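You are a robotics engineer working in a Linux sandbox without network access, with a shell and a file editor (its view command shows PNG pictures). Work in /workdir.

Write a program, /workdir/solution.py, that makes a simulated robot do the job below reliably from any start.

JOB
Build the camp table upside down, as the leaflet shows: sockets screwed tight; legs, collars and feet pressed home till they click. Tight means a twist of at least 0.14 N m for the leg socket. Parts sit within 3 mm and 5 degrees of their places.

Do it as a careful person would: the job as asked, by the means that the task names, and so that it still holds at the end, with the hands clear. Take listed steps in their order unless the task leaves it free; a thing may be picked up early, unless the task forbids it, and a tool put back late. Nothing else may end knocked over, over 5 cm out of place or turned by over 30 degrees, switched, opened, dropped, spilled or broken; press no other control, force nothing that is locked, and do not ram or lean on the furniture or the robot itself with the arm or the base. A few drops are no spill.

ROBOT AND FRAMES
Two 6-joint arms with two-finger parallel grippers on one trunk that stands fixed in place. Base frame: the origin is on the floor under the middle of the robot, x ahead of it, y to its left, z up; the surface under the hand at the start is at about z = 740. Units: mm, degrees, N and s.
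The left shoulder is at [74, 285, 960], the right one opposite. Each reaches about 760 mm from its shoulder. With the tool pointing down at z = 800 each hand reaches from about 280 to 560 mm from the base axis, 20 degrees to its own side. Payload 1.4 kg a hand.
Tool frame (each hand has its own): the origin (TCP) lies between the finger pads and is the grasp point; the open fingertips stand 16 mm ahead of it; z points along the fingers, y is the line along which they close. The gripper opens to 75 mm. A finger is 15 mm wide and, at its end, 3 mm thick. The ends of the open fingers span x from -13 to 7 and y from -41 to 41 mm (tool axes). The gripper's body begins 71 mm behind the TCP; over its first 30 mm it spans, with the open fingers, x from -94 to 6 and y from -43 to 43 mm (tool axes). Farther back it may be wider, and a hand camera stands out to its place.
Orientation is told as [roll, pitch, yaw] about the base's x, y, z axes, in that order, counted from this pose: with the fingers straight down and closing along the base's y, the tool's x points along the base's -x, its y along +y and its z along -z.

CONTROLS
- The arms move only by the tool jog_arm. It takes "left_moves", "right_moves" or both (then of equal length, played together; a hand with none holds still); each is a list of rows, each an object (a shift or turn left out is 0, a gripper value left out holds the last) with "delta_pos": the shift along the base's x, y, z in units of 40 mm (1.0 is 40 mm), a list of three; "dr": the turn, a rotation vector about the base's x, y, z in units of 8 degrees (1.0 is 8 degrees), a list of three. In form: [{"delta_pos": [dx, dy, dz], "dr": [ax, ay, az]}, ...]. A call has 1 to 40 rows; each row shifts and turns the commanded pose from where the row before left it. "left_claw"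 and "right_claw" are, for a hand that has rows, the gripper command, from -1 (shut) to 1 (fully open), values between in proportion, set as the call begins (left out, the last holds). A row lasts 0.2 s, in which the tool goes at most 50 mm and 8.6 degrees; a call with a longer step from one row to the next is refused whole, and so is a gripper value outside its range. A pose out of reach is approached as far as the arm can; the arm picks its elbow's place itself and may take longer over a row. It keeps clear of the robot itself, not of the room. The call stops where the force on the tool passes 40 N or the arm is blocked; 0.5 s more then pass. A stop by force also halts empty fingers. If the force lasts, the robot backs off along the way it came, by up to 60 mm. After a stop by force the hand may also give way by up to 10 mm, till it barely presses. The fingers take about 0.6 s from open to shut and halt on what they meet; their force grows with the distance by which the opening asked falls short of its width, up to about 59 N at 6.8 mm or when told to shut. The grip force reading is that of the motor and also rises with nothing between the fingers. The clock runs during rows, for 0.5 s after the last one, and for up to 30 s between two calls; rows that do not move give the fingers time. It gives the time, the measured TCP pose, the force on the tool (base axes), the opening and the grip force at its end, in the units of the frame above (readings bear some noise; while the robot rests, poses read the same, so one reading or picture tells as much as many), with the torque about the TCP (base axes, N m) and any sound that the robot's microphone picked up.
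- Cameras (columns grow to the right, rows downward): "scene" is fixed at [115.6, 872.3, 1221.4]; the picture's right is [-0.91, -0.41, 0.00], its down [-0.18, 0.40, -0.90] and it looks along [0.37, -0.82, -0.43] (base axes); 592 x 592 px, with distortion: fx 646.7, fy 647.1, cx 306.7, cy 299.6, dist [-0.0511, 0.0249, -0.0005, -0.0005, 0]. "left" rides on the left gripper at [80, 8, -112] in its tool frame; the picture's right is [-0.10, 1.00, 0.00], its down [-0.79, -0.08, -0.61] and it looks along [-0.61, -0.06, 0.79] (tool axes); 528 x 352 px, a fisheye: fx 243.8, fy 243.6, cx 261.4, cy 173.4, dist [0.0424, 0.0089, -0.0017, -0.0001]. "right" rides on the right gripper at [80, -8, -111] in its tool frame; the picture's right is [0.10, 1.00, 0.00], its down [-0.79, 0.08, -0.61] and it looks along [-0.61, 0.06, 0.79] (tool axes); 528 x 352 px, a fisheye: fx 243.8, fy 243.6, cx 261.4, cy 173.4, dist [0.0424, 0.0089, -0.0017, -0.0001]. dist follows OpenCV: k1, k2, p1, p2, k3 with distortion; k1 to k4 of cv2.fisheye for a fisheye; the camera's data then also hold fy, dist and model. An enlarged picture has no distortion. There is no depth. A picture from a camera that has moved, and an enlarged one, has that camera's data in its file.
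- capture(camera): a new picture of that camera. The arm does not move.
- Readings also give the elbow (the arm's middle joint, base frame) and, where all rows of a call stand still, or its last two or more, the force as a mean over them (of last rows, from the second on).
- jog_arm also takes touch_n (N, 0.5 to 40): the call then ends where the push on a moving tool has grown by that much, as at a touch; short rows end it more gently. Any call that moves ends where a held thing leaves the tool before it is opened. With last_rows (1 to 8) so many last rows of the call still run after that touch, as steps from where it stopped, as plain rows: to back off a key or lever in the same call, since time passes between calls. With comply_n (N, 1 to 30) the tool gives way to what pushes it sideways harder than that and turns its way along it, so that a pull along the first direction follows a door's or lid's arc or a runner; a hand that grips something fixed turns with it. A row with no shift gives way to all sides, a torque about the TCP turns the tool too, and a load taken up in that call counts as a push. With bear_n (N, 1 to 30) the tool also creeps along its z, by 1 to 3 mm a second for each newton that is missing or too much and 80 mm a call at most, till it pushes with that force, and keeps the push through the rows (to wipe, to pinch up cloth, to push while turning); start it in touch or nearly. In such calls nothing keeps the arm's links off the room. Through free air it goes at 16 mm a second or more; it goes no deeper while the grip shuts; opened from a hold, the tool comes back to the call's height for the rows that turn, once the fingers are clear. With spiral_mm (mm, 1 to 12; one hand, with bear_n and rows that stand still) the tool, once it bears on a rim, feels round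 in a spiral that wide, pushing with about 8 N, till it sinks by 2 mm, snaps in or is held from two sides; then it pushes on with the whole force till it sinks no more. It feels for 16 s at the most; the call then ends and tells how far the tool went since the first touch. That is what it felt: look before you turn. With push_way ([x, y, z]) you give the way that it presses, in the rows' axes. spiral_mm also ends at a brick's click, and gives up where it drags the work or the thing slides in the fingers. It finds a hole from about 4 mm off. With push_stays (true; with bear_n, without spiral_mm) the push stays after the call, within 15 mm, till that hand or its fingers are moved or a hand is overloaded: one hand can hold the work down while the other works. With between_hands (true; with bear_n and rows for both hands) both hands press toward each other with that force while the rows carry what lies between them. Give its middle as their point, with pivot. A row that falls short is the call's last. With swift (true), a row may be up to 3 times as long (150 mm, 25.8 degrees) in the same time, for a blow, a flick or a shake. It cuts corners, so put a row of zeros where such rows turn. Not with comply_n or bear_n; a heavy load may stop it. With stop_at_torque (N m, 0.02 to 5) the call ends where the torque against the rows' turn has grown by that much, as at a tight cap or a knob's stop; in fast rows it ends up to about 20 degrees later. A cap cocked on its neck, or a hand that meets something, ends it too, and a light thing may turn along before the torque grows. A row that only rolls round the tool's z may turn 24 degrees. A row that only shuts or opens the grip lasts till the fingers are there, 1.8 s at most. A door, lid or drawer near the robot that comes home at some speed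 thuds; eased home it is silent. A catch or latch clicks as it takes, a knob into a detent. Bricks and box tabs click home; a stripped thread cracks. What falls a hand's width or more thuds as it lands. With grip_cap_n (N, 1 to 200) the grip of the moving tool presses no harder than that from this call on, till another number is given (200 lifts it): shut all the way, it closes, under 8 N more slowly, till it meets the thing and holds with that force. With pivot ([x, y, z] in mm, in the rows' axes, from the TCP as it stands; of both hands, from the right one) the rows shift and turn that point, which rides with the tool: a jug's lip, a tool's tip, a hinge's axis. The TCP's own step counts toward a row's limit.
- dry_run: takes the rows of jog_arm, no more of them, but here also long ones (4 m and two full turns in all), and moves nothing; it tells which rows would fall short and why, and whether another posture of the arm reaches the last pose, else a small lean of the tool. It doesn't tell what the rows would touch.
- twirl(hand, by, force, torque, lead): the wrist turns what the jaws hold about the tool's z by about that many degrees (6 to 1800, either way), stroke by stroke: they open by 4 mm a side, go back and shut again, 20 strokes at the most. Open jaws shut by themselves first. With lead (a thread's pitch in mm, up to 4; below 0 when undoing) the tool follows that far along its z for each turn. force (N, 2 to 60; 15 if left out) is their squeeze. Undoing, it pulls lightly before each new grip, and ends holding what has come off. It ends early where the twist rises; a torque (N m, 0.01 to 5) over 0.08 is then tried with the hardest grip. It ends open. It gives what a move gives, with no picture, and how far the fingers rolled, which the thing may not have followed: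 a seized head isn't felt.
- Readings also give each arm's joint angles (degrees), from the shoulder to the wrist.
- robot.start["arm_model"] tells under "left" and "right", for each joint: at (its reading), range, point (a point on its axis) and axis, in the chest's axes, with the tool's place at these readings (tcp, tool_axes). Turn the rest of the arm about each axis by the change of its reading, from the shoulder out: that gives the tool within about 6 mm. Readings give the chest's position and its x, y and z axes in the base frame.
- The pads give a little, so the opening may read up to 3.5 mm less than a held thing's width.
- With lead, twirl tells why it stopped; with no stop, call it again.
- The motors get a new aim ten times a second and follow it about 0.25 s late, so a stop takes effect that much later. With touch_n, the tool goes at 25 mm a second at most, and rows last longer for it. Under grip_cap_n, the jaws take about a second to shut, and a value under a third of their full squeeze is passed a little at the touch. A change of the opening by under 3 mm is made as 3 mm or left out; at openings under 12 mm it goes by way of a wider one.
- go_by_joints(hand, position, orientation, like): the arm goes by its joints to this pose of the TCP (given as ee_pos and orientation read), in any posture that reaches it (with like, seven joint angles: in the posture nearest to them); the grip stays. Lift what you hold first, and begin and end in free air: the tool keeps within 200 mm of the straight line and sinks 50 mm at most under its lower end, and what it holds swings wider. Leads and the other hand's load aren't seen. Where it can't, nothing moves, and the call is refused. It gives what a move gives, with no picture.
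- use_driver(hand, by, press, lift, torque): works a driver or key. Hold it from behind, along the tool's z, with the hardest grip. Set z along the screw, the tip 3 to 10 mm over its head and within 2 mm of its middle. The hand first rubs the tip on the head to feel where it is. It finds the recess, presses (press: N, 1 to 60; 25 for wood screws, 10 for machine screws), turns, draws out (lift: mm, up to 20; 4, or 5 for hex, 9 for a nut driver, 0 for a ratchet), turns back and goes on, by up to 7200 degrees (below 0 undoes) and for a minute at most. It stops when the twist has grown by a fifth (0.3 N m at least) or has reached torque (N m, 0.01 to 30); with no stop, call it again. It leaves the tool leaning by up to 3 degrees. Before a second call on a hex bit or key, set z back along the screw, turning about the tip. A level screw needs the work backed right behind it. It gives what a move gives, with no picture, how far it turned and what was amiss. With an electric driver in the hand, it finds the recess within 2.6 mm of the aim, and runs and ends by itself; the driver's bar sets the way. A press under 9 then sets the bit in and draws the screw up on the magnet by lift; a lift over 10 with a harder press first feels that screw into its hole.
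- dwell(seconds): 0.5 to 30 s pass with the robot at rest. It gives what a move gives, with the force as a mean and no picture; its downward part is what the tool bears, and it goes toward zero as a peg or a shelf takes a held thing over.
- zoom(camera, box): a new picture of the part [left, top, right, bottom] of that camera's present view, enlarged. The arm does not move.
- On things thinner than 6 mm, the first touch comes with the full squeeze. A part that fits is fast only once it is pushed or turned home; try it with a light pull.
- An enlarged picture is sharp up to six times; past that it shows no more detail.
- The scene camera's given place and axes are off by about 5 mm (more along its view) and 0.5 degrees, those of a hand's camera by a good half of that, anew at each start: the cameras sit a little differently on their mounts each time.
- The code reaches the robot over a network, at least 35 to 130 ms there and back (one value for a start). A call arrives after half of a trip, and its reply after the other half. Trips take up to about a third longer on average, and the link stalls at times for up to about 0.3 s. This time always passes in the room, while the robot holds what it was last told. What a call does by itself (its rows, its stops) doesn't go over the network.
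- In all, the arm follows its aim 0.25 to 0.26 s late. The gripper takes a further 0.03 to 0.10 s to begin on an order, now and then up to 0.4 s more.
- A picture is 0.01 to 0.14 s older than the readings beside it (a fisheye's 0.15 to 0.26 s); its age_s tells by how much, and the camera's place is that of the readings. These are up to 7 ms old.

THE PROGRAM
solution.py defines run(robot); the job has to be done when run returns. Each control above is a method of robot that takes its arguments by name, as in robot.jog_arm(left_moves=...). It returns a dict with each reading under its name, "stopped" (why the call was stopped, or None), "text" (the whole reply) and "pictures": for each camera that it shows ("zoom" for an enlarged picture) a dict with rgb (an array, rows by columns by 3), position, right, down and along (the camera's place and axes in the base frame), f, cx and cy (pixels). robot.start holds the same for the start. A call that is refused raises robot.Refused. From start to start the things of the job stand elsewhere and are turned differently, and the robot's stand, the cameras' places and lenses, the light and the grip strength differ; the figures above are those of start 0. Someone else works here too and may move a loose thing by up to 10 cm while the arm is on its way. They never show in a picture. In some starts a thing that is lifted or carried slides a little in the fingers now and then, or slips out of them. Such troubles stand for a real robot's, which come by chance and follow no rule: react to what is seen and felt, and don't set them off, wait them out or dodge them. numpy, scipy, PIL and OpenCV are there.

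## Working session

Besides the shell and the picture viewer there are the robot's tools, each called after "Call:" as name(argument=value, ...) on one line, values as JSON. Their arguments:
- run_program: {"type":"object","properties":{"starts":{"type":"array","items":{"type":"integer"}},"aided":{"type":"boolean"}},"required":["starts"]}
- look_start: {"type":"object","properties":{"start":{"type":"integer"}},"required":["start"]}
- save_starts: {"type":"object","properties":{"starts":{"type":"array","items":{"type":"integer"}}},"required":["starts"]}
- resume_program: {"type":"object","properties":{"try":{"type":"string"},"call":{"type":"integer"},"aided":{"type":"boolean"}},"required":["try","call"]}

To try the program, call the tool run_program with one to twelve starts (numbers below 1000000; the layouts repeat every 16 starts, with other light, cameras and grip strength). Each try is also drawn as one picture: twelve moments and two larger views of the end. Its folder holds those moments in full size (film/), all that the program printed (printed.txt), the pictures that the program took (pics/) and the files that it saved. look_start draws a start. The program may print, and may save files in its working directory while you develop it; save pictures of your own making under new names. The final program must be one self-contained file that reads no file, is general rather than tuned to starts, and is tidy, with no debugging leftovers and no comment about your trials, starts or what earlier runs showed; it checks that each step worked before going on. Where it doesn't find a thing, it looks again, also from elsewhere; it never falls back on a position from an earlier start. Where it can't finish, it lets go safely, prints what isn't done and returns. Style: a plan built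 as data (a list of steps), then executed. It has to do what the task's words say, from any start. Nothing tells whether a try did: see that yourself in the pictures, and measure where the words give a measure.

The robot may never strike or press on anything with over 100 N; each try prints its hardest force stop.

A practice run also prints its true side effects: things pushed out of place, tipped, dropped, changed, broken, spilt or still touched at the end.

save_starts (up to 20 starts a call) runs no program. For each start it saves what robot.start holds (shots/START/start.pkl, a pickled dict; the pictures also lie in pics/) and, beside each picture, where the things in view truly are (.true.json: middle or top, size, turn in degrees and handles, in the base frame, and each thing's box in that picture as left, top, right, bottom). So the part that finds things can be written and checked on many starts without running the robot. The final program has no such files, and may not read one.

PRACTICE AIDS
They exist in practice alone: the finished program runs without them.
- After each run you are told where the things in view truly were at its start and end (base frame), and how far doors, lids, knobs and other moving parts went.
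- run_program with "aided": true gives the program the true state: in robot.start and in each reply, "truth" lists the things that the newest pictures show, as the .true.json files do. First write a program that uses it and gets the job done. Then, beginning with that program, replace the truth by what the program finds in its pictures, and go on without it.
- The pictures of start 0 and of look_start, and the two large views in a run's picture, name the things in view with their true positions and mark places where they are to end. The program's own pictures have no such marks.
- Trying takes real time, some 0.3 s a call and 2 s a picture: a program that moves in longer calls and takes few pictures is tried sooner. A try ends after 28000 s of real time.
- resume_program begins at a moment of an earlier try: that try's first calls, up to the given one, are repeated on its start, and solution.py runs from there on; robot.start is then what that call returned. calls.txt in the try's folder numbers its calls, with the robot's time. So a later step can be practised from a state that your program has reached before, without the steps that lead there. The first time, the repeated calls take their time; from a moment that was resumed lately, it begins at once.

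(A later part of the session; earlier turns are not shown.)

```bash
cd /workdir && cat src/i_skills.py
```

```text
# ---------------------------------------------------------------- the work

THREAD = 1080.0
LIGHT_GRIP, FIRM_GRIP, FIRM_TWIST = 9.0, 30.0, 0.45
HANDY_RANGE = (335.0, 560.0)
ATTEMPTS = 6


@dataclass(frozen=True)
class Step:
    kind: str
    slot: int
    action: str


class Builder:
    def __init__(self, robot):
        pictures = robot.start["pictures"]
        seats = {hand: inverse(read_pose(robot.start, hand)) @ camera_pose(pictures[hand]) for hand in HANDS}
        self.link, self.belief = Link(robot), Belief(seats)
        self.arms = {hand: Arm(self.link, hand, self.belief) for hand in HANDS}
        self.world = World(self.belief, self.arms)
        self.last_seen, self.surveyed, self.clicks_counted = None, [], 0

    # ---- getting about

    def other(self, arm):
        return self.arms["left" if arm.hand == "right" else "right"]

    def nearer_arm(self, point):
        return self.arms["left" if point[1] > 60 else "right"]

    def travel(self, arm, joints):
        if not self.attempt(self.park, self.other(arm)):
            self.park(arm)
            self.park(self.other(arm))
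        self.drive(arm, joints)

    def drive(self, arm, joints):
        part = self.world.held(arm.hand)
        for margin in (18, 12, 7):
            path = find_path(self.world, arm.hand, joints, arm.width, part and (part.kind, part.local), margin)
            if path is not None:
                return arm.follow(path, 2 * margin)
        raise Setback(f"no clear path for the {arm.hand} arm")

    def park(self, arm, postures=PARKED):
        if norm(arm.joints - postures[arm.hand]) > 8:
            self.drive(arm, postures[arm.hand])

    def back_off(self, arm):
        arm.aim, arm.grasp = arm.reading, None
        arm.slide(self.world.standoff(arm.hand, arm.tool))

    # ---- looking

    def look(self, arm, view=None):
        """Corrects the belief from a picture, a wide one unless given, allowing for the top having been pushed."""
        view, belief = view or arm.capture(), self.belief
        state, covariance = belief.state.copy(), belief.covariance.copy()
        self.world.mask(view)
        for pushed in (0, 5, 15, 15):
            belief.loosen("top", pushed * np.array([0.3, 1, 1]))
            if belief.observe(view, arm.hand, arm.joints):
                return view
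            if pushed == 15 and (top := find_top([view], BOARD_HEIGHT)) is not None:
                belief.state[belief.slots["top"]] = top[:3]
        belief.state, belief.covariance = state, covariance
        return view

    def watch(self, arm):
        """Has the other hand see where this one has pushed the top; returns how far it was turned clockwise."""
        watcher, before = self.other(arm), self.belief.value("top")[0]
        self.belief.loosen("top", [1.5, 3, 3])
        self.look(watcher, watcher.zoom(carry(self.belief.top, block((*-TOP_HALF, 0), (*TOP_HALF, 0)))))
        return before - self.belief.value("top")[0]

    def lookouts(self, arm, targets, distance, count, eyes=(), skip=(), beside=None):
        """Takes a hand's camera to several views of some points and yields each wide picture."""
        eyes = list(eyes)
        for _ in range(count):
            for joints in viewpoints(self.world, arm.hand, targets, distance, eyes, skip, beside)[:3]:
                try:
                    (self.drive if beside else self.travel)(arm, joints)
                except Setback:
                    continue
                view = self.look(arm)
                eyes.append(view.frame[:3, 3])
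                yield view
                break

    def close_up(self, arm, points, skip):
        view = arm.zoom(points)
        self.world.mask(view, skip, view.distance(np.mean(points, 0)) + 5)
        return view

    def get_bearings(self):
        """Finds the top, and calibrates both arms and their cameras against it."""
        scene = self.link.call("capture", camera="scene")["pictures"]["scene"]
        views = [View(scene, camera_pose(scene))] + [arm.capture() for arm in self.arms.values()]
        for arm in self.arms.values():
            if find_top(views, BOARD_HEIGHT) is None:
                arm.follow([WATCHING[arm.hand]], 20)
                views.append(arm.capture())
        if (top := find_top(views, BOARD_HEIGHT)) is None:
            raise Setback("the table top can't be found")
        self.belief.begin(top)
        for hand, arm in self.arms.items():
            middle = self.belief.top[:3, 3] + (0, -60 * SIDE[hand], 0)
            fits = [arm.find_fingers() for _ in self.lookouts(arm, [middle], 260, 4)]
            if not any(fit.quality > 0.45 for fit in fits):
                raise Setback(f"the {hand} fingers don't stand out in the pictures")
            self.belief.eyes[hand] = inverse(max(fits, key=lambda fit: fit.quality).frame) @ self.belief.seats[hand]
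        if norm((self.belief.top - self.belief.board)[:3, 3]) > 12:
            raise Setback("the pictures of the board and the top don't agree")

    def missing(self, kinds):
        return [kind for kind in kinds if sum(part.kind == kind for part in self.world.parts) < STOCK[kind]]

    def inspect(self, arm, view, doubts, first=()):
        """Notes the missing parts that a wide picture shows clearly or bears out; adds what may be one to the doubts."""
        world = self.world
        for point, kinds in [*first, *suspects(world, view)][:24]:
            if not self.missing(kinds) or world.room(balls(point, 0)) < 5:
                continue
            close = view if SHAPES[kinds[0]].long else self.close_up(arm, point + block((-44, -44, -12), (44, 44, 20)), ())
            kind, fit = identify(world, close, point, kinds)
            seen = Sighting(kind, fit, shown(close, kind, fit.frame), view.frame[:3, 3])
            overlaps = world.room(np.vstack([carry_balls(fit.frame, part_balls(kind)), balls(seen.middle, 3)])) < -3
            if overlaps or not self.missing([kind]):
                continue
            backers = [other for other in doubts if seen.bears_out(other)]
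            if seen.clear or backers:
                world.parts.append(Part(kind))
                world.put(world.parts[-1], max(seen, *backers, seen, key=lambda one: one.fit.quality * one.share).fit.frame)
            elif fit.quality > 0.45:
                doubts.append(seen)

    def survey(self, kinds):
        """Looks over the table, and again at whatever was in doubt, until all parts of these kinds are known."""
        def look_at(target, eyes=(), first=()):
            eyes = [*eyes, *(eye for place, eye in self.surveyed if norm(place - target) < 50)]
            for arm in (self.nearer_arm(target), self.other(self.nearer_arm(target))):
                for view in self.lookouts(arm, [target], 220, 1, eyes) if self.missing(kinds) else ():
                    self.surveyed.append((target, view.frame[:3, 3]))
                    return self.inspect(arm, view, doubts, first)

        rounds, doubts, checked = [list(carry(self.belief.board, np.c_[some, np.zeros(len(some))])) for some in SURVEY], [], []
        if self.last_seen is not None:
            near, self.last_seen = np.r_[self.last_seen[:2], BOARD_HEIGHT], None
            places = sorted(sum(rounds, [near]), key=lambda place: norm(place - near))
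            rounds = [places[:1], places[1:4], places[4:9], places[9:]]
        for places in rounds:
            for place in places:
                look_at(place)
            for _ in range(4):
                unsure = [one for one in doubts if self.world.room(balls(one.middle, 0)) > 5 and self.missing(LOOKALIKES[one.kind])
                          and sum(norm(one.middle - place) < 25 for place in checked) < 1 + (one.fit.quality > 0.7)]
                if unsure:
                    best = max(unsure, key=lambda one: one.fit.quality * (1 + one.share))
                    checked.append(best.middle)
                    eyes = [one.eye for one in doubts if norm(one.middle - best.middle) < 25]
                    look_at(best.middle, eyes, [(best.middle, LOOKALIKES[best.kind])])

    def remeasure(self, arm, part):
        """Measures a part again from where the camera is; returns whether it was seen well."""
        world, shape = self.world, SHAPES[part.kind]
        around = carry(world.frame(part), shape.vertices[::12])
        around = np.vstack([around + step for step in block((-9, -9, -4), (9, 9, 4 if part.slot is None else 25))])
        view = self.close_up(arm, around, [part] + (part.slot is not None) * world.stack(part))
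        fit = refit(world, view, part)
        seen = fit.quality > FAIR_FIT[part.kind] - 0.12 and shown(view, part.kind, fit.frame) > 0.25
        if seen:
            world.put(part, fit.frame)
        return seen

    def confirm(self, arm, part):
        """Makes sure with a hand's camera, from several sides if need be, that a part is in its place; else forgets it."""
        world = self.world
        self.belief.loosen("top", [1, 2, 2])
        here = [self.look(arm)] * int(in_view(carry(inverse(arm.tool), [world.middle(part)]), arm.width)[0])
        views = self.lookouts(arm, [world.middle(part)], 220, 2, [view.frame[:3, 3] for view in here], world.stack(part))
        if not any(self.remeasure(arm, part) for _ in itertools.chain(here, views)):
            self.last_seen = world.middle(part) if self.last_seen is None else self.last_seen
            world.parts.remove(part)
            raise Setback(f"a {part.kind} isn't where it should be")

    def measure_hold(self, arm, part):
        """Measures how a part sits in the fingers, where it may have slid or swung."""
        shape, tool, before = SHAPES[part.kind], arm.tool, self.world.frame(part)
        view = self.close_up(arm, carry(before, shape.vertices[::12]), [part])
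        covariance = doubt([0.3, 3, 0.3], [0.7, 0.3, 0.7], tool[:3, :3]) + doubt(0, [0, 0, 2.5])
        fit = fit_shape([view], shape.pieces, before, covariance, inverse(part.local)[:3, 3])
        self.world.put(part, fit.frame, arm.hand)

    def gauge(self, arm, part, supports):
        """Measures a held part against what it goes on, with the other hand's camera as a second eye.

        Returns the covariance of its least certain opening's place, seen from above.
        """
        world, shape, shots = self.world, SHAPES[part.kind], []

        def shoot(viewer):
            for support in supports:
                if in_view(carry(inverse(viewer.tool), [world.mouth(support)]), viewer.width)[0]:
                    around = world.mouth(support) + block((-20, -20, -20), (20, 20, 45))
                    shots.append((self.close_up(viewer, around, [part, *world.stack(support)]), support))

        mouths = np.array([world.mouth(support) for support in supports])
        eyes = [carry(arm.tool, EYE[:3, 3])] if in_view(carry(inverse(arm.tool), mouths), arm.width).any() else []
        fit = covariance = None
        for k, wide in enumerate(self.lookouts(self.other(arm), mouths, 230, 4, eyes, [part, *supports], arm)):
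            for viewer in [self.other(arm)] + [arm] * (k == 0):
                shoot(viewer)
            views = []
            for view, support in shots:
                found = anchored(view.without(shape.pieces, world.frame(part), 3), SHAPES[support.kind], world.frame(support))
                if found:
                    found.hidden = view.hidden
                    views.append(found)
            guesses = [arm.tool @ spin(EY, swing) @ part.local for swing in ((0, -4, 4, -8, 8) if shape.long else (0,))]
            fit = fit_eyes(views, shape, guesses[0]) if shape.rod else best_fit(views, shape.pieces, guesses, doubt(1.5, 2.5))
            covariance = max((fit.scatter(opening) for opening in shape.openings), key=np.trace)
            repeated = k > 0 and any(angle(eye - mouths.mean(0), wide.frame[:3, 3] - mouths.mean(0)) < 10 for eye in eyes)
            if fit.quality > 0.5 and (np.linalg.eigvalsh(covariance)[-1] < (0.55 + 0.15 * k) ** 2 or repeated):
                break
            eyes.append(wide.frame[:3, 3])
        if fit is None or fit.quality < 0.45:
            return 3.0 * np.eye(2)
        world.put(part, fit.frame, arm.hand)
        return covariance

    # ---- handling

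    def grasp(self, part, move):
        """Comes up to a part, measures it again if it is loose, and closes the fingers on it."""
        arm, grasp, world = self.arms[move.hand], move.grasp, self.world
        arm.grip(grasp.opening)
        standoff = inverse(world.frame(part)) @ world.standoff(arm.hand, world.frame(part) @ move.pick)
        for doubted in (False, True):
            self.travel(arm, self.belief.joints_for(arm.hand, world.frame(part) @ standoff))
            self.look(arm)
            if part.slot is not None or self.remeasure(arm, part) or doubted:
                break
            self.confirm(arm, part)
        tool = world.frame(part) @ move.pick
        joints = self.belief.joints_for(arm.hand, tool)[None]
        if world.gaps(world.obstacles(arm.hand, [part]), arm.hand, joints, grasp.opening) < 0 or joint_room(joints) < 1:
            raise Outdated(f"the {part.kind} needs another grip where it lies now")
        arm.grasp = grasp
        arm.slide(world.frame(part) @ standoff @ shift(z=14), 2.5)
        arm.slide(tool, 1.5)
        error = (inverse(arm.tool) @ tool)[:3, 3]
        part.refuge = (part.base, part.local, part.slot)
        part.base, part.local = arm.hand, shift(*error * (1, 0, 1)) @ inverse(grasp.frame)
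        arm.pinch(SHAPES[part.kind].squeeze)
        return arm

    def hold_of(self, arm, part):
        return [replace(arm.grasp, frame=inverse(part.local))]

    def hover(self, arm, part, stance):
        """Carries a held part to over a stance; returns the tool's pose as a function of the part's height above it."""
        world = self.world
        cost, tool = Stance(world, part, world.frame(stance), supports=stance.supports, force=stance.force,
                            choices=self.hold_of(arm, part)).best(arm.hand)
        if np.isinf(cost):
            raise Setback(f"the {part.kind} can't be put there as it is held")
        local = inverse(world.base(stance.base)) @ tool @ part.local

        def above(height):
            return moved(world.base(stance.base) @ local, height * UP) @ inverse(part.local)

        self.travel(arm, self.belief.joints_for(arm.hand, above(stance.rise)))
        part.refuge = (stance.base, local, stance.supports[0].slot if stance.supports else None)
        self.look(arm)
        self.measure_hold(arm, part)
        arm.slide(above(stance.rise if stance.supports else 5), 2.5 if stance.supports else 2.0)
        return above

    def place(self, arm, part, stance):
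        """Lowers a held part into a stance; returns the tool's pose at which it is all down."""
        above = self.hover(arm, part, stance)
        if not stance.supports:
            arm.lower(above(0), -1)
            return above(0)
        mouth, stop = stance.rise - HOVER, THREAD / 300 if part.kind == "socket" else -1
        for _ in range(3):
            axis = part.local[:3, 2]
            covariance = self.gauge(arm, part, stance.supports)
            if angle(axis, part.local[:3, 2]) > 12:
                above = self.hover(arm, part, stance)
                covariance = self.gauge(arm, part, stance.supports)
            arm.slide(above(mouth + 3.5), 1.3)
            mouths = np.array([self.world.mouth(support) for support in stance.supports])
            if arm.seek(above(mouth), mouths, min(6, 0.45 * (mouth - stop)), covariance):
                part.slot = stance.supports[0].slot
                if arm.lower(above(0), stop) < mouth - min(25, (mouth - stop) / 2):
                    return above(0)
            arm.ease()
            arm.slide(above(stance.rise + 10 * bool(SHAPES[part.kind].rod)), 2.5)
            part.slot = None
            self.belief.loosen("top", [0.7, 2, 2])
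        raise Setback(f"the {part.kind} didn't go on")

    def release(self, arm, part, frame):
        """Lets go of a part, which comes to rest at this pose, and backs off."""
        arm.ease()
        arm.grip(arm.grasp.opening)
        self.world.put(part, frame)
        self.back_off(arm)

    def carry_out(self, part, move):
        """Picks a part up and lowers it onto the move's target; returns the arm and the tool's pose there."""
        arm = self.grasp(part, move)
        arm.slide(moved(arm.tool, LIFT * UP))
        return arm, self.place(arm, part, move.target)

    def shift_aside(self, part, move):
        arm, seat = self.carry_out(part, move)
        self.release(arm, part, seat @ part.local)

    def make_room(self, parts):
        """Gets one of some parts that can't be taken out into the open, or else moves what is in its way."""
        for way, part in itertools.product((rough_move, clearing_move), parts):
            if found := way(self.world, part):
                return self.shift_aside(*found)
        for part in parts:
            self.confirm(self.nearer_arm(self.world.middle(part)), part)
        raise Setback(f"no {parts[0].kind} can be reached")

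    def fetch_early(self, plan):
        """Moves the small parts that the frame would shut in to where they stay within reach."""
        for _ in range(4):
            if parts := hemmed_in(self.world, plan):
                if not self.attempt(self.make_room, parts):
                    self.recover()

    def goals(self, part, step):
        frame = self.belief.top @ home(step.kind, step.slot)
        supports = [self.world.fitted(*support) for support in supports_of(step.kind, step.slot)]
        return [Stance(self.world, part, moved(frame, short * UP), supports=supports, force=16 * (step.action == "press"),
                       extra=short / 25) for short in ((0, 20, 40) if step.action == "thread" else (0,))]

    def deliver(self, step):
        """Starts a part on its seat, regripping and making room as needed; ends holding it there."""
        world, target = self.world, (self.belief.top @ home(step.kind, step.slot))[:3, 3]
        order = {part: norm(world.middle(part) - target) + 200 * world.whim * CHANCE.random() for part in world.parts}
        for _ in range(10):
            if not world.loose(step.kind):
                self.survey([step.kind])
            parts = sorted(world.loose(step.kind), key=lambda part: order.get(part, 0))
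            if not parts:
                raise Setback(f"no {step.kind} can be found")
            routes = ((part, route(world, part, self.goals(part, step))) for part in parts)
            part, moves = next(((part, moves) for part, moves in routes if moves), (None, []))
            with contextlib.suppress(Outdated):
                if len(moves) == 1:
                    return part, *self.carry_out(part, moves[0])
                if moves:
                    order[part] = -1
                    self.shift_aside(part, moves[0])
                else:
                    self.make_room(parts)
        raise Setback(f"no grip takes the {step.kind} to its place")

    def left_on(self, step):
        """The part that an earlier attempt has left on its seat, if any."""
        part = self.world.fitted(step.kind, step.slot)
        if part:
            self.confirm(self.nearer_arm(self.world.middle(part)), part)
        return part

    # ---- fastening

    def bring_in_reach(self, arm, part):
        """Drags the top by the socket on a corner that is hard to reach, where that undoes the turn that tightening gives it."""
        corner = self.world.frame(part)[:3, 3]
        way = np.clip(np.clip(corner[0], *HANDY_RANGE) - corner[0], -55, 55) * EX
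        if norm(way) > 15 and np.cross(corner - self.belief.top[:3, 3], way)[2] > 0:
            self.belief.drag_top(corner, arm.drag(way))
            self.look(arm)

    def tighten(self, arm, tools):
        """Turns a socket on with the full grip; returns whether the top turned along or the wrist felt a firm stop."""
        arm.slide(tools(0), 2.0)
        arm.pinch()
        along, twists = [], [0.0]
        for turn in range(8, 37, 4):
            arm.play([arm.pushing(tools(turn), 1.5)])
            twists.append(arm.reply[arm.hand + "_moment"][2])
            along.append(self.watch(arm))
            if tight := along[-1] > 1.5 or sum(along) > 2.3 or min(twists[-2:]) > FIRM_TWIST:
                break
        arm.play([arm.reading_for(tools(turn))], rest=0)
        arm.grip(arm.grasp.opening)
        return tight

    def screw(self, step):
        """Spins a socket down with fingers that slip once it is seated, then tightens it."""
        world, part, seat = self.world, self.left_on(step), home(step.kind, step.slot)
        if part is None:
            part, arm, _ = self.deliver(step)
            self.bring_in_reach(arm, part)
            self.release(arm, part, self.belief.top @ seat @ shift(z=THREAD / 300))
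            self.confirm(self.other(arm), part)
        part.local = seat @ shift(z=max(0.0, THREAD - part.turned) / 300)
        origin = world.frame(part)[:3, 3]
        hand, grasp, spins = longest_stroke(world, part, pose(at=origin))
        arm = self.arms[hand]

        def tools(turns):
            return pose(at=world.frame(part)[:3, 3]) @ spin(UP, spins[0] - turns) @ grasp.frame

        arm.grip(grasp.opening)
        self.travel(arm, self.belief.joints_for(hand, world.standoff(hand, tools(0))))
        self.park(self.other(arm), WATCHING)
        self.look(arm)
        arm.grasp, squeeze, most = grasp, LIGHT_GRIP, part.turned + 2 * THREAD
        while not part.done:
            if part.turned > most:
                raise Setback("the socket doesn't get tight")
            arm.slide(tools(0), 2.0)
            arm.pinch(squeeze)
            run = np.linspace(0, spins[0] - spins[-1], 2 + int((spins[0] - spins[-1]) / 7.5))
            homeward = np.clip(0.6 * (origin - world.frame(part)[:3, 3]), -4, 4) * (1, 1, 0)
            turned = arm.twist(moved(tools(run), np.outer(run / run[-1], homeward)))
            arm.grip(grasp.opening)
            part.turned += turned
            part.local = seat @ shift(z=max(0.0, THREAD - part.turned) / 300)
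            self.watch(arm)
            arm.play(arm.reading_for(tools(run[run < turned + 4][::-1])))
            if part.turned > THREAD + 60:
                part.done, squeeze = self.tighten(arm, tools), min(squeeze + 2, 2 * LIGHT_GRIP)
        self.back_off(arm)

    def press(self, step):
        """Presses a part home, harder and harder till it clicks."""
        part = self.left_on(step)
        if part is None:
            part, arm, seat = self.deliver(step)
        else:
            arm = self.grasp(part, firmest_move(self.world, part))
            seat = arm.tool
        if SHAPES[part.kind].squeeze < FIRM_GRIP:
            arm.pinch(FIRM_GRIP)
        part.done = self.link.clicks > self.clicks_counted or arm.press(seat, TRAVEL[part.kind])
        self.release(arm, part, self.belief.top @ home(step.kind, step.slot))
        if not part.done:
            raise Setback(f"the {part.kind} didn't click")

    def thread(self, step):
        """Slides a brace down two legs."""
        world, part, seat = self.world, self.left_on(step), home(step.kind, step.slot)

        def stuck():
            return carry(inverse(seat) @ part.local, SHAPES[part.kind].openings)[:, 2].max() > 6

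        if part is None or stuck():
            if part is None:
                part, arm, _ = self.deliver(step)
            else:
                arm = self.grasp(part, firmest_move(world, part))
                tool = self.belief.top @ seat @ inverse(part.local)
                if arm.lower(tool, -1) > 6:
                    arm.slide(moved(tool, (TRAVEL[part.kind] + LIFT) * UP), 4.0)
                    part.slot = None
                    self.place(arm, part, self.goals(part, step)[0])
            self.release(arm, part, self.belief.top @ seat)
            self.confirm(self.other(arm), part)
            if stuck():
                raise Setback(f"the {part.kind} is stuck on the legs")
        part.local, part.done = seat, True

    # ---- the whole job

    def put_away(self, arm, part):
        """Sets a held part down in the handiest place, if need be just as it is held."""
        world, hold, frame = self.world, self.hold_of(arm, part), self.world.frame(part)
        options = list(stages(world, part, world.middle(part), hold))
        options += [Stance(world, part, world.rest(part.kind, moved(frame, spot - world.middle(part))), extra=3, choices=hold)
                    for spot in free_spots(world, part, [world.middle(part)] * 3)]
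        stance = min(options, key=lambda stance: stance.best(arm.hand)[0] + world.whim * CHANCE.random())
        self.release(arm, part, self.place(arm, part, stance) @ part.local)

    def free_hand(self, arm):
        """Has a hand let go of what it holds, or see where that has got to if it has slipped out."""
        part = self.world.held(arm.hand)
        arm.ease()
        if part and not arm.holding:
            self.last_seen = self.world.middle(part)
            part.base, part.local, part.slot = part.refuge
            self.release(arm, part, self.world.frame(part))
            self.confirm(arm, part)
        elif part and part.slot is None:
            self.attempt(arm.slide, moved(arm.tool, 25 * UP))
            self.put_away(arm, part)
        elif part:
            self.release(arm, part, self.world.frame(part))
        elif arm.grasp:
            arm.grip(arm.grasp.opening)
            self.back_off(arm)

    def recover(self):
        """Frees both hands after a setback, and looks for what has gone missing."""
        for arm in list(self.arms.values()) * 4:
            if arm.grasp:
                self.attempt(self.free_hand, arm)
        self.belief.loosen("top", [1.5, 3, 3])
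        if self.last_seen is not None:
            self.attempt(self.survey, STOCK)

    def attempt(self, action, *arguments):
        try:
            action(*arguments)
        except Setback as setback:
            print(f"Setback: {setback}.")
            return False
        return True

    def perform(self, step):
        self.clicks_counted = self.link.clicks
        getattr(self, step.action)(step)

    def build(self, plan):
        """Works through the plan, kind by kind; a step that fails is put off and tried another way."""
        for _, steps in itertools.groupby(plan, lambda step: step.kind):
            waiting = [(step, 0) for step in steps]
            while waiting:
                step, failures = waiting.pop(0)
                if failures == ATTEMPTS:
                    return
                self.world.whim = 0.4 * failures
                if not self.attempt(self.perform, step):
                    waiting.append((step, failures + 1))
                    self.recover()

    def finish(self, plan):
        """Takes the hands out of the way and tells what isn't done."""
        for arm in self.arms.values():
            if not self.world.held(arm.hand):
                self.attempt(self.park, arm)
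        undone = [step for step in plan if not getattr(self.world.fitted(step.kind, step.slot), "done", False)]
        print("Not done: " + ", ".join(f"{step.kind} at corner {step.slot}" for step in undone) if undone else "The table is built.")


PLAN = ([Step("socket", slot, "screw") for slot in (1, 0, 2, 3)]
        + [Step("leg", slot, "press") for slot in (1, 0, 3, 2)]
        + [Step("long brace", slot, "thread") for slot in (0, 2)]
        + [Step("short brace", slot, "thread") for slot in (0, 1)]
        + [Step("collar", slot, "press") for slot in (1, 0, 3, 2)]
        + [Step("foot", slot, "press") for slot in (1, 0, 3, 2)])


def run(robot):
    builder = Builder(robot)
    if any(builder.attempt(builder.get_bearings) for _ in range(3)):
        builder.attempt(builder.survey, STOCK)
        builder.fetch_early(PLAN)
        builder.build(PLAN)
    builder.finish(PLAN)
```

```bash
cd /workdir && cat src/e_arm.py
```

```text
# ---------------------------------------------------------------- driving an arm and its camera

OPEN, BACK_OFF, MOST_LAG = 75.0, 36.0, 88.0


def read_pose(reply, hand):
    turn = Rotation.from_euler("xyz", reply[hand + "_orientation"], degrees=True).as_matrix()
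    return pose(turn @ np.diag([-1.0, 1.0, -1.0]), reply[hand + "_ee_pos"])


def between(start, end, count):
    twist = twist_between(start, end)
    return [nudged(start, twist * k / count) for k in range(1, count + 1)]


class Link:
    """The robot, its newest readings, and how many clicks it has heard."""

    def __init__(self, robot):
        self.robot, self.reply, self.clicks = robot, robot.start, 0

    def call(self, control, **arguments):
        try:
            reply = getattr(self.robot, control)(**arguments)
        except self.robot.Refused as refusal:
            raise Setback(f"{control} was refused: {refusal}") from refusal
        self.reply = {**self.reply, **reply}
        self.clicks += bool(re.search("heard:.*(click|snap)", reply["text"]))
        return reply


class Arm:
    """One arm. Its aim is the pose it would read if nothing pushed on it; its tool pose is the true one."""

    def __init__(self, link, hand, belief):
        self.link, self.hand, self.belief = link, hand, belief
        self.lens = link.reply["pictures"][hand]
        self.aim, self.lead, self.grasp = self.reading, np.zeros(6), None

    @property
    def reply(self):
        return self.link.reply

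    @property
    def reading(self):
        return read_pose(self.reply, self.hand)

    @property
    def joints(self):
        return backward(self.hand, self.reading)

    @property
    def tool(self):
        return self.belief.tool(self.hand, self.joints)

    @property
    def width(self):
        return self.reply[self.hand + "_grip_width"]

    @property
    def holding(self):
        return 0.68 * self.grasp.width < self.width < self.grasp.width + 3

    def play(self, aims, rest=1, **options):
        """Moves the aim through these poses, a row each; every joint is led by what its friction swallows."""
        rows, most = [], np.array([8.5, 49]) * (3 if options.get("swift") else 1)
        for aim in aims:
            for step in between(self.aim, aim, 1 + int(max(norm(twist_between(self.aim, aim).reshape(2, 3)) / (most - (0.8, 11))))):
                here, there = backward(self.hand, self.aim), backward(self.hand, step)
                lead = np.clip(self.lead + 6 * (there - here), -JOINT_FRICTION, JOINT_FRICTION)
                twist = (twist_between(self.aim, step) + twist_between(forward(self.hand, there), forward(self.hand, there + lead))
                         - twist_between(forward(self.hand, here), forward(self.hand, here + self.lead)))
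                count = 1 + int(max(norm(twist.reshape(2, 3)) / most))
                rows += [{"delta_pos": (twist[3:] / 40 / count).tolist(), "dr": (twist[:3] / 8 / count).tolist()}] * count
                self.aim, self.lead = step, lead
        rows += [{}] * rest
        for first in range(0, len(rows), 40):
            if self.link.call("jog_arm", **{self.hand + "_moves": rows[first:first + 40]}, **options)["stopped"]:
                self.aim, self.lead = self.reading, np.zeros(6)
                raise Stopped(f"the {self.hand} arm was stopped: {self.reply['stopped']}")

    def settle(self, goal, within):
        """Corrects for friction and sag till the readings show this pose, or backs off if it is held up."""
        wound = np.zeros(6)
        for turn in range(7):
            self.aim = self.reading
            error = twist_between(self.aim, goal)
            if (norm(error.reshape(2, 3)) < np.multiply((0.65, 1), within + 0.6 * max(0, turn - 2))).all():
                return
            stuck = norm(error[3:]) > 2.5 and wound[3:] @ unit(error[3:]) > max(8, 2 * norm(error[3:]))
            if stuck or error[5] < -1 and self.reply[self.hand + "_force"][2] > 6:
                self.play([nudged(self.aim, -wound)])
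                self.aim = self.reading
                if norm(error[3:]) > within + 4:
                    raise Setback(f"something is in the {self.hand} hand's way")
                return
            self.play([nudged(self.aim, error * (0.7 if turn else 1))])
            wound += error * (0.7 if turn else 1)

    def follow(self, waypoints, pace):
        """Runs through joint angles, at so many mm a row."""
        aims, here = [], self.joints
        for there in waypoints:
            samples = forward(self.hand, np.linspace(here, there, 21))
            steps = twist_between(samples[:-1], samples[1:])
            count = 1 + int(20 * max(norm(steps[:, :3]).max() / 7.4, norm(steps[:, 3:]).max() / pace))
            aims += list(forward(self.hand, np.linspace(here, there, count + 1)[1:]))
            here = there
        self.aim = self.reading
        self.play(aims)
        self.settle(aims[-1], 6.0)

    def reading_for(self, tool):
        joints = self.belief.joints_for(self.hand, tool)
        if np.min(joint_room(joints)) < -1:
            raise Setback(f"a pose is out of the {self.hand} arm's reach")
        return forward(self.hand, joints)

    def slide(self, tool, within=None, pace=10.0):
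        """Moves the tool straight to a true pose, and settles there if a tolerance is given."""
        goal = self.reading_for(tool)
        twist = twist_between(self.aim, goal)
        self.play(between(self.aim, goal, 1 + int(max(norm(twist[:3]) / 5, norm(twist[3:]) / pace))))
        if within:
            self.settle(goal, within)

    def seek(self, tool, mouths, depth, covariance):
        """Lets the held part feel its way, pressing lightly, into the openings that it touches at this pose.

        It feels farther where its place is less certain. A brace with one eye on is swung about that eye.
        """
        local, reach = carry(inverse(tool), mouths), np.linalg.cholesky(covariance + 0.6 * np.eye(2)) / 3.3
        bias, sunk = np.zeros(6), np.zeros(len(mouths))
        for k in range(13):
            aside = np.r_[max(0, k - 3) * reach @ RING[19 * k % len(RING)], 0]
            hinge, lever = mouths[sunk.argmax()], mouths[sunk.argmin()] - mouths[sunk.argmax()]
            goal = moved(tool, aside)
            if np.ptp(sunk) > 2.5:
                goal = swung(tool, hinge, np.degrees(2 * np.cross(lever, aside)[2] / (lever @ lever)))
            force = min(0.4 * k, 3.5 if sunk.min() > 2 else 1.6)
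            self.play([self.pushing(moved(nudged(goal, bias), -3.5 * UP), force)])
            error, sunk = twist_between(self.tool, goal), (mouths - carry(self.tool, local))[:, 2]
            if sunk.min() > depth:
                self.play([self.reading_for(moved(nudged(tool, bias), -(error[5] + 1) * UP))])
                return True
            bias[:5] += np.clip(0.6 * error[:5], -2, 2) * (sunk.max() < 1.5)
        return False

    def lower(self, tool, until, stride=8.0):
        """Goes gently down to a height above this pose, or till it is held up; returns the height reached."""
        aimed = self.aim[2, 3] - self.reading[2, 3] + self.tool[2, 3] - tool[2, 3]
        while True:
            height = self.tool[2, 3] - tool[2, 3]
            if height < until + 1 or height - aimed > 7 or aimed < until - 4:
                return height
            aimed -= np.clip(aimed - until + 1, 3, stride)
            self.slide(moved(tool, aimed * UP), pace=4)

    def ease(self):
        """Stops pushing."""
        self.play([self.reading])

    def pushing(self, tool, force, way=-UP):
        """The aim at which the tool, held up at this pose, pushes with a force, as far as it can."""
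        joints = backward(self.hand, self.reading_for(tool))
        wound = wind_up(self.hand, joints, force * way)
        return forward(self.hand, joints + wound * min(1, MOST_LAG / max(lag(self.hand, joints, force), 1)))

    def drag(self, by):
        """Slides what the fingers hold along the table, with as much force as that takes; returns how far it went."""
        start = self.tool
        for force in np.arange(0, 6, 0.75):
            if (self.tool - start)[:3, 3] @ unit(by) < norm(by) - 4:
                self.play(between(self.aim, self.pushing(moved(start, by), force, unit(by)), 3 if force else 12))
        self.ease()
        return (self.tool - start)[:3, 3] * (1, 1, 0)

    def press(self, seat, travel):
        """Pushes down harder and harder, then with a short run-up, till something clicks; returns whether it did."""
        def level(above):
            return moved(seat, UP * (self.tool[2, 3] - seat[2, 3] + above))

        clicks, most = self.link.clicks, min(30, MOST_LAG / lag(self.hand, self.joints, 1))
        with contextlib.suppress(Stopped):
            for force in np.linspace(0, most, 2 + int(most / 3))[1:]:
                if self.link.clicks == clicks:
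                    self.play([self.pushing(level(0), force)])
        for run_up in (3, 5, 8, 11, 14):
            if self.link.clicks == clicks and self.holding and run_up + 5 < travel:
                with contextlib.suppress(Stopped):
                    self.ease()
                    self.slide(level(run_up + 3))
                    self.play([self.pushing(moved(seat, -min(2 * run_up, 16) * UP), 0.8 * most)], swift=True)
        return self.link.clicks > clicks

    def grip(self, width, squeeze=200):
        self.play([], rest=3, grip_cap_n=squeeze, **{self.hand + "_claw": float(np.clip(2 * width / OPEN - 1, -1, 1))})

    def pinch(self, squeeze=200):
        self.grip(0, squeeze)
        if not self.holding:
            raise Setback(f"the {self.hand} fingers didn't close on the part as they should")

    def twist(self, tools):
        """Turns clockwise through these poses with fingers that may slip; returns the degrees turned."""
        before = self.tool
        try:
            self.play(self.reading_for(tools))
        except Stopped:
            if "left the tool" not in self.reply["stopped"]:
                raise
        return (10 - twist_between(before, self.tool)[2]) % 360 - 10

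    def view(self, picture):
        view = View(picture, self.belief.camera(self.hand, self.joints))
        for vertices in hand_pieces(self.width + 1):
            view.hide(carry(self.tool, vertices), 1.5)
        return view

    def capture(self):
        return self.view(self.link.call("capture", camera=self.hand)["pictures"][self.hand])

    def zoom(self, points, margin=8):
        """An enlarged picture that shows these points."""
        camera = self.belief.camera(self.hand, self.joints)
        pixels = lens_pixels(self.lens, carry(inverse(camera), points))
        least = max(45, 60 * self.lens["f"] / norm(np.mean(points, 0) - camera[:3, 3]))
        size = np.array(self.lens["rgb"].shape[1::-1])
        half = np.minimum(max(least, np.ptp(pixels, axis=0).max() / 2 + margin), size / 2)
        middle = np.clip((pixels.min(0) + pixels.max(0)) / 2, half, size - half)
        box = [int(value) for value in np.r_[middle - half, middle + half]]
        return self.view(self.link.call("zoom", camera=self.hand, box=box)["pictures"]["zoom"])

    def find_fingers(self):
        """Fits the open fingers in their own camera's picture, starting from its nominal seat."""
        tips = [("dark", vertices) for vertices in finger_pieces(self.width, FINGER[:3])]
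        view = self.zoom(carry(self.tool, [(7, side * self.width / 2, z) for side in (-1, 1) for z in (16, -20)]))
        view.frame, view.hidden[:] = self.belief.seats[self.hand], 0
        return fit_shape([view], tips, np.eye(4), doubt(0.1, 3))
```

```bash
cd /workdir && ls runs/030_start49/dbg | grep -E "^(11[89]|12[0-6])" ; W=170 dev/o 030_start49 1180 1275 all | head -120
```

```text
1183_refit_foot.jpg
1191_measure_hold_foot_150_0.jpg
1198_anchored_leg_151_0.jpg
1198_anchored_leg_152_0.jpg
1198_gauge_foot_153_0.jpg
1198_gauge_foot_153_1.jpg
1219_anchored_leg_154_0.jpg
1219_anchored_leg_155_0.jpg
1219_gauge_foot_156_0.jpg
1219_gauge_foot_156_1.jpg
1240_anchored_leg_157_0.jpg
1240_anchored_leg_158_0.jpg
1240_gauge_foot_159_0.jpg
1240_gauge_foot_159_1.jpg
1264_measure_hold_foot_160_0.jpg
[1182 2078] obs r True tool/top moved [-0. 0. 0.1 -0.3 0.1 0.1] top [-19.2 416.7 101.1] board [ -0.3 440.5 101.7 751. ]
[1182 2078] remeasure right <foot board None>
[1183 2078] refit foot [ 512.9 -226.6 762.5] tilt 1.2 q0.88 v1.0 moved [ 0.1 -0.5 0.7 0. 0.1 0.1]
[1183 2078] = True
[1187 2086] . grip [ 508.3 -225.9 778.1] lag [-0.3 -0.4 -0. 1.1 -0.4 0.5] F [-2.1 -0.3 0.3] Mz 0.03 w 18.5
[1188 2087] place right <foot right None> S[454.3 -49.6 921. ]t0
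[1190 2091] obs r True tool/top moved [ 0.1 0. -0.1 0.2 0.1 -0.1] top [-19.2 416.7 101.1] board [ -0.3 440.5 101.7 751. ]
[1190 2091] measure_hold right <foot right None>
[1191 2091] fit foot [453.6 -51.4 978.6] tilt 0.2 q0.60 n55 moved [-0.1 0. -0. 1.1 0.4 0.8]
[1194 2095] gauge right <foot right None> [<leg top 0>]
[1196 2098] obs l True tool/top moved [ 0. -0.1 0.2 0.6 0.8 0.2] top [-19.2 416.6 101. ] board [ -0.2 440.5 101.7 751. ]
[1198 2098] fit leg [455.2 -50.2 936.2] tilt 0.0 q0.74 n117 moved [ 0. -0. 0. 0.9 -0.6 1.2]
[1198 2098] fit leg [453.7 -49.1 934.7] tilt 0.0 q0.63 n123 moved [ 0. 0. 0. -0.5 0.5 -0.3]
[1198 2098] fit foot [452.2 -49.9 948.7] tilt 0.6 q0.74 n93 moved [ 0.6 0.1 -0.1 -1.5 0.1 1.4]
[1198 2098] sd [ 6.3 6.5 14.9 2.3 2.1 7.2] eyes [-205. 222. 145.] [-94. -66. 101.]
[1198 2098] = [[ 0.1 -0. ]
[1200 2102] seek [452. -51.5 960.4] [[454.3 -49.7 935. ]] 6 [[ 0.1 -0. ]
[1201 2103] . seek [452.1 -49.7 958.8] lag [-0.1 0.2 -0.2 -0.1 -1.7 -2. ] F [1.4 1.5 2.8] Mz 0.02 w 18.7
[1202 2104] . seek [452.1 -50.2 958.5] lag [-0.4 0.4 -0.1 -0.7 -1.6 -3. ] F [0.2 1.2 2.8] Mz -0.03 w 18.7
[1203 2105] . seek [451.7 -49.9 958.4] lag [-0.5 0.7 -0.3 -1. -2.3 -4.5] F [0.5 0.2 1.9] Mz 0.0 w 18.7
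[1204 2106] . seek [451.3 -50.2 958.1] lag [-0.6 1. -0.3 -1.2 -2.3 -5.6] F [-0.1 -0.4 2.5] Mz 0.0 w 18.7
[1205 2107] . seek [451.2 -49.9 957.9] lag [-0.8 1.1 -0.3 -1.8 -3.1 -6.8] F [-2. -1.5 1.6] Mz 0.01 w 18.7
[1206 2108] . seek [452.5 -51.2 958.3] lag [-0.9 1.3 -0.2 -3. -2.2 -8.6] F [-1.4 0. 1. ] Mz -0.02 w 18.7
[1207 2109] . seek [451.4 -50.2 957.8] lag [-1. 1.7 -0.3 -3.7 -3. -9.6] F [ 0. -0.8 2.7] Mz 0.0 w 18.7
[1208 2110] . seek [452.4 -51.3 957.9] lag [ -1.3 1.9 -0.1 -4.7 -3.7 -11. ] F [-0.4 0.1 4.3] Mz 0.0 w 18.7
[1209 2111] . seek [452. -50. 958.] lag [ -1.2 1.8 -0.3 -4.3 -3.4 -12.7] F [-1. -1.3 3. ] Mz 0.0 w 18.7
[1210 2112] . seek [451.8 -50.6 957.8] lag [ -1.5 2.5 -0.2 -6.6 -4.7 -13.5] F [0.9 0.2 3.7] Mz 0.01 w 18.7
[1211 2113] . seek [452.5 -51.6 957.9] lag [ -1.6 2.3 -0.1 -4.3 -3.6 -13.6] F [-0.8 -0.3 3.9] Mz -0.04 w 18.7
[1212 2114] . seek [451.4 -49.8 958.4] lag [ -1.7 2.7 -0.1 -6.1 -3.4 -14.1] F [3. 1.7 7.1] Mz 0.02 w 18.7
[1213 2114] . seek [452.2 -51.6 958.4] lag [-1. 1.3 -0. -2.7 -3.5 -7.3] F [-0.2 0.1 0.9] Mz -0.03 w 18.7
[1213 2114] = False
[1214 2116] . ease [452.1 -49.9 959.4] lag [-0.2 0.2 -0. 0.1 -1.7 -1. ] F [1.5 0. 0.5] Mz -0.02 w 18.7
[1215 2117] gauge right <foot right None> [<leg top 0>]
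[1217 2118] obs l True tool/top moved [ 0. -0. -0.1 -0.4 0.4 -0. ] top [-19. 417. 100.7] board [ -0.2 440.5 101.7 751. ]
[1219 2118] fit leg [456. -50. 936.2] tilt 0.0 q0.76 n123 moved [ 0. -0. 0. 1.1 -0.1 1.3]
[1219 2118] fit leg [453.7 -49.2 934.9] tilt 0.0 q0.63 n133 moved [-0. -0. 0. -1.2 0.8 -0. ]
[1219 2118] fit foot [454. -48.7 950.6] tilt 1.0 q0.78 n87 moved [-0.2 1.1 -0.1 0.1 -0.3 0.4]
[1219 2118] sd [ 6. 6.6 14.9 2.3 2. 6.6] eyes [-209. 222. 143.] [-94. -65. 100.]
[1219 2118] = [[ 0.1 -0. ]
[1221 2121] seek [452.1 -51.5 959.9] [[454.9 -50. 935. ]] 6 [[ 0.1 -0. ]
[1222 2122] . seek [453.5 -51.5 959.7] lag [-0.3 0.2 0. -1.4 0.1 -3.3] F [0.4 0.7 0.1] Mz -0.04 w 18.7
[1223 2123] . seek [452.7 -50.9 959.3] lag [-0.6 0.5 -0.1 -2.1 -0.9 -4.4] F [0.7 1.6 1.7] Mz -0.02 w 18.7
[1224 2124] . seek [451.1 -51. 958.2] lag [-0.4 0.5 -0.2 -1.5 -1.5 -4.8] F [ 0.4 -0.1 2.4] Mz 0.0 w 18.7
[1225 2125] . seek [451.4 -51.4 958. ] lag [-0.7 0.7 -0.1 -2.5 -1.5 -6. ] F [0.2 0.6 2. ] Mz 0.0 w 18.7
[1226 2126] . seek [451.1 -51.3 957.9] lag [-1. 1.2 -0.1 -3. -2.1 -7.4] F [0.7 0.8 2.9] Mz -0.04 w 18.7
[1227 2127] . seek [452.4 -52.4 958.6] lag [-0.6 1. 0. -3.6 -1. -8.1] F [3.7 2.2 2.8] Mz 0.03 w 18.7
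[1228 2128] . seek [450.8 -50.4 958.4] lag [-0.9 1.1 -0.3 -3. -1.9 -7.9] F [0.9 1. 2. ] Mz -0.01 w 18.7
[1229 2129] . seek [451.9 -52.5 958.6] lag [-0.9 1.2 -0.3 -3. -1.6 -8.1] F [-0.4 -0.2 0.3] Mz -0.05 w 18.7
[1230 2130] . seek [451.2 -50.8 958.2] lag [-0.8 1. 0.1 -1.6 -1.2 -7.7] F [-0.7 -0.4 0.9] Mz 0.04 w 18.7
[1231 2131] . seek [451.7 -51.5 958.4] lag [-1. 1.3 0.1 -4.1 -2.1 -7.9] F [1. 0.3 1.9] Mz 0.02 w 18.7
[1232 2132] . seek [452.3 -51.8 958.3] lag [-0.6 0.7 -0.2 -2.2 -2. -7.8] F [-0.7 -1.2 1.1] Mz -0.01 w 18.7
[1233 2133] . seek [450.8 -50. 958.2] lag [-0.6 1.3 0. -3.6 -1.8 -7.6] F [-1.8 -1.6 0.9] Mz 0.01 w 18.7
[1234 2134] . seek [452. -52.1 958.4] lag [-0.8 1.2 0.1 -3.6 -3.4 -7.9] F [1.3 1.2 4. ] Mz 0.0 w 18.7
[1234 2134] = False
[1235 2135] . ease [452.3 -51.1 960.2] lag [-0.2 0.2 -0.1 -0.3 -1. -1.8] F [ 0.1 -0.3 -1.3] Mz -0.03 w 18.7
[1236 2136] gauge right <foot right None> [<leg top 0>]
[1238 2138] obs l True tool/top moved [-0. 0. -0.1 -0.2 -0.3 -0. ] top [-19. 417.1 100.7] board [ -0.2 440.5 101.7 751. ]
[1240 2138] fit leg [456.3 -50. 936. ] tilt 0.0 q0.71 n124 moved [ 0. -0. 0. 1.1 -0.2 1. ]
[1240 2138] fit leg [454.3 -49.9 935. ] tilt 0.0 q0.64 n141 moved [ 0. 0. 0. -0.9 -0.1 0. ]
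[1240 2138] fit foot [454.6 -48.1 951.3] tilt 0.4 q0.78 n86 moved [ 0.1 0.4 -0.1 -0.2 1. -0.1]
[1240 2138] sd [ 6.1 6.2 14.8 2.4 2.1 6.5] eyes [-210. 221. 144.] [-95. -66. 99.]
[1240 2138] = [[ 0.1 -0. ]
[1243 2142] seek [452.3 -52.3 960. ] [[455.2 -49.8 935. ]] 6 [[ 0.1 -0. ]
[1244 2144] . seek [452.5 -52.2 961.2] lag [-0.3 0.5 -0.1 -0.2 -0.1 -4.7] F [0.3 0.8 2.4] Mz 0.01 w 18.7
[1245 2144] . seek [452.4 -52. 961. ] lag [-0.5 0.9 0.2 -0.8 -0.7 -6. ] F [-0.2 -1. 2.2] Mz 0.03 w 18.7
[1246 2146] . seek [453.1 -52.6 960.9] lag [-0.6 1.1 0.1 -2.2 -0.7 -7.4] F [-0.1 0.2 3.5] Mz 0.02 w 18.7
[1247 2147] . seek [452.1 -51.1 961. ] lag [-0.8 1.5 0.1 -2.4 -2.5 -8.9] F [4.3 1.7 5.5] Mz 0.03 w 18.7
[1248 2148] . seek [453.2 -53.1 960.3] lag [-1. 1.8 0.1 -4.2 -1.7 -9.7] F [ 0. -0.5 4. ] Mz -0.01 w 18.7
[1249 2149] . seek [452. -51.2 958.7] lag [-0.8 1.1 -0.1 -2.8 -3.1 -8.1] F [-1. -0.3 0.5] Mz 0.0 w 18.7
[1250 2150] . seek [451.6 -50.6 958.3] lag [-0.9 1.2 0.1 -3. -3.9 -7.7] F [ 0.3 -0.3 1.1] Mz 0.01 w 18.7
[1251 2151] . seek [452.3 -51.5 958.1] lag [-0.9 1.2 0.2 -3. -4.5 -7.5] F [0.9 1.1 2.1] Mz 0.01 w 18.7
[1252 2152] . seek [452.1 -51.2 958.1] lag [-0.7 1. 0.1 -2.3 -2.8 -7.5] F [-1.5 -1.2 1.6] Mz 0.01 w 18.7
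[1253 2153] . seek [452. -52.4 958.1] lag [-1.2 1.5 0.1 -4.3 -3.3 -7.5] F [-2.1 -1.3 -1.2] Mz -0.03 w 18.7
[1254 2154] . seek [452.6 -52.1 958.1] lag [-0.8 1. 0.1 -1.8 -3.4 -7.5] F [-1.7 -0.8 1.2] Mz 0.0 w 18.7
[1255 2155] . seek [450.9 -49.8 958.6] lag [-0.9 1.6 0.1 -3. -3.7 -8. ] F [ 0.4 -0.1 0.6] Mz 0.04 w 18.7
[1256 2156] . seek [451.9 -52.4 958.1] lag [-1.3 1.5 0.1 -2.7 -5.5 -7.5] F [-2. -1.2 -0.1] Mz -0.04 w 18.7
[1256 2156] = False
[1257 2157] . ease [452. -49.3 959.8] lag [-0.4 0.4 -0. -0.1 -3.1 -1.7] F [-0.1 -0.9 -0.8] Mz 0.04 w 18.7
[1258 2158] SETBACK the foot didn't go on
[1258 2158] FAILED _perform2 foot/0 the foot didn't go on
[1258 2158] recover
[1258 2158] free_hand right
[1259 2159] . ease [451.4 -50.8 974.3] lag [ 0.1 -0.1 -0. 0. 0. 0.1] F [-0.7 -0.6 0.3] Mz -0.01 w 18.7
[1260 2160] put_away right <foot right None>
[1260 2160] place right <foot right None> S[ 452.4 -145.3 751. ]t0
[1263 2167] obs r True tool/top moved [-0.1 -0. -0.1 1. -0.2 0. ] top [-18.9 415.6 100.8] board [ -0.2 440.5 101.7 751. ]
[1263 2167] measure_hold right <foot right None>
[1264 2167] fit foot [ 450. -145.5 810.1] tilt 1.7 q0.63 n52 moved [-0.3 1.2 -0. 0.3 0.5 -1.1]
[1266 2170] lower [ 448.8 -147.7 777.1] -1
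[1267 2171] = -0.00
[1267 2171] = [ 448.8 -147.7 777.1]
[1267 2171] release right <foot right None> [ 452.4 -145.3 751. ]
[1268 2172] . ease [ 449.5 -149.1 777.6] lag [-0. 0. 0.2 -0.3 0.5 -0.5] F [ 1. 0.9 -0.4] Mz 0.03 w 18.7
[1269 2174] . grip [ 449.2 -148.8 777.5] lag [-0.1 -0. 0.3 0. 0.2 -0.4] F [ 0.8 0.3 -0.4] Mz -0.02 w 36.7
[1270 2175] CHECKPOINT cp18 pics 318 cpu 464
[1270 2175] perform foot/3
[1270 2175] press foot/3
[1270 2175] deliver foot/3
[1270 2175] route foot [ 452.4 -145.3 762.3] [M(left ga40+ w23 [-6.1 0. 25.6] S[377.2 251.3 921. ]t0)] 1s
[1270 2175] grasp <foot board None> M(left ga40+ w23 [-6.1 0. 25.6] S[377.2 251.3 921. ]t0)
[1271 2178] . grip [ 314.6 306.1 1245.5] lag [0. 0. 0. 0.1 0. 0.1] F [-0.1 0.1 1.3] Mz 0.02 w 37.1
[1274 2188] obs l True tool/top moved [ 0. 0.1 -0. -0.2 -1.5 -0.5] top [-18.9 415.9 102.2] board [ -0.2 440.4 101.8 750.9]
[1274 2188] remeasure left <foot board None>
[1275 2188] refit foot [ 453.7 -145.7 762.4] tilt 0.7 q0.99 v1.0 moved [-0.4 -0.5 1.4 1.3 -0.4 0.1]
[1275 2188] = True
```

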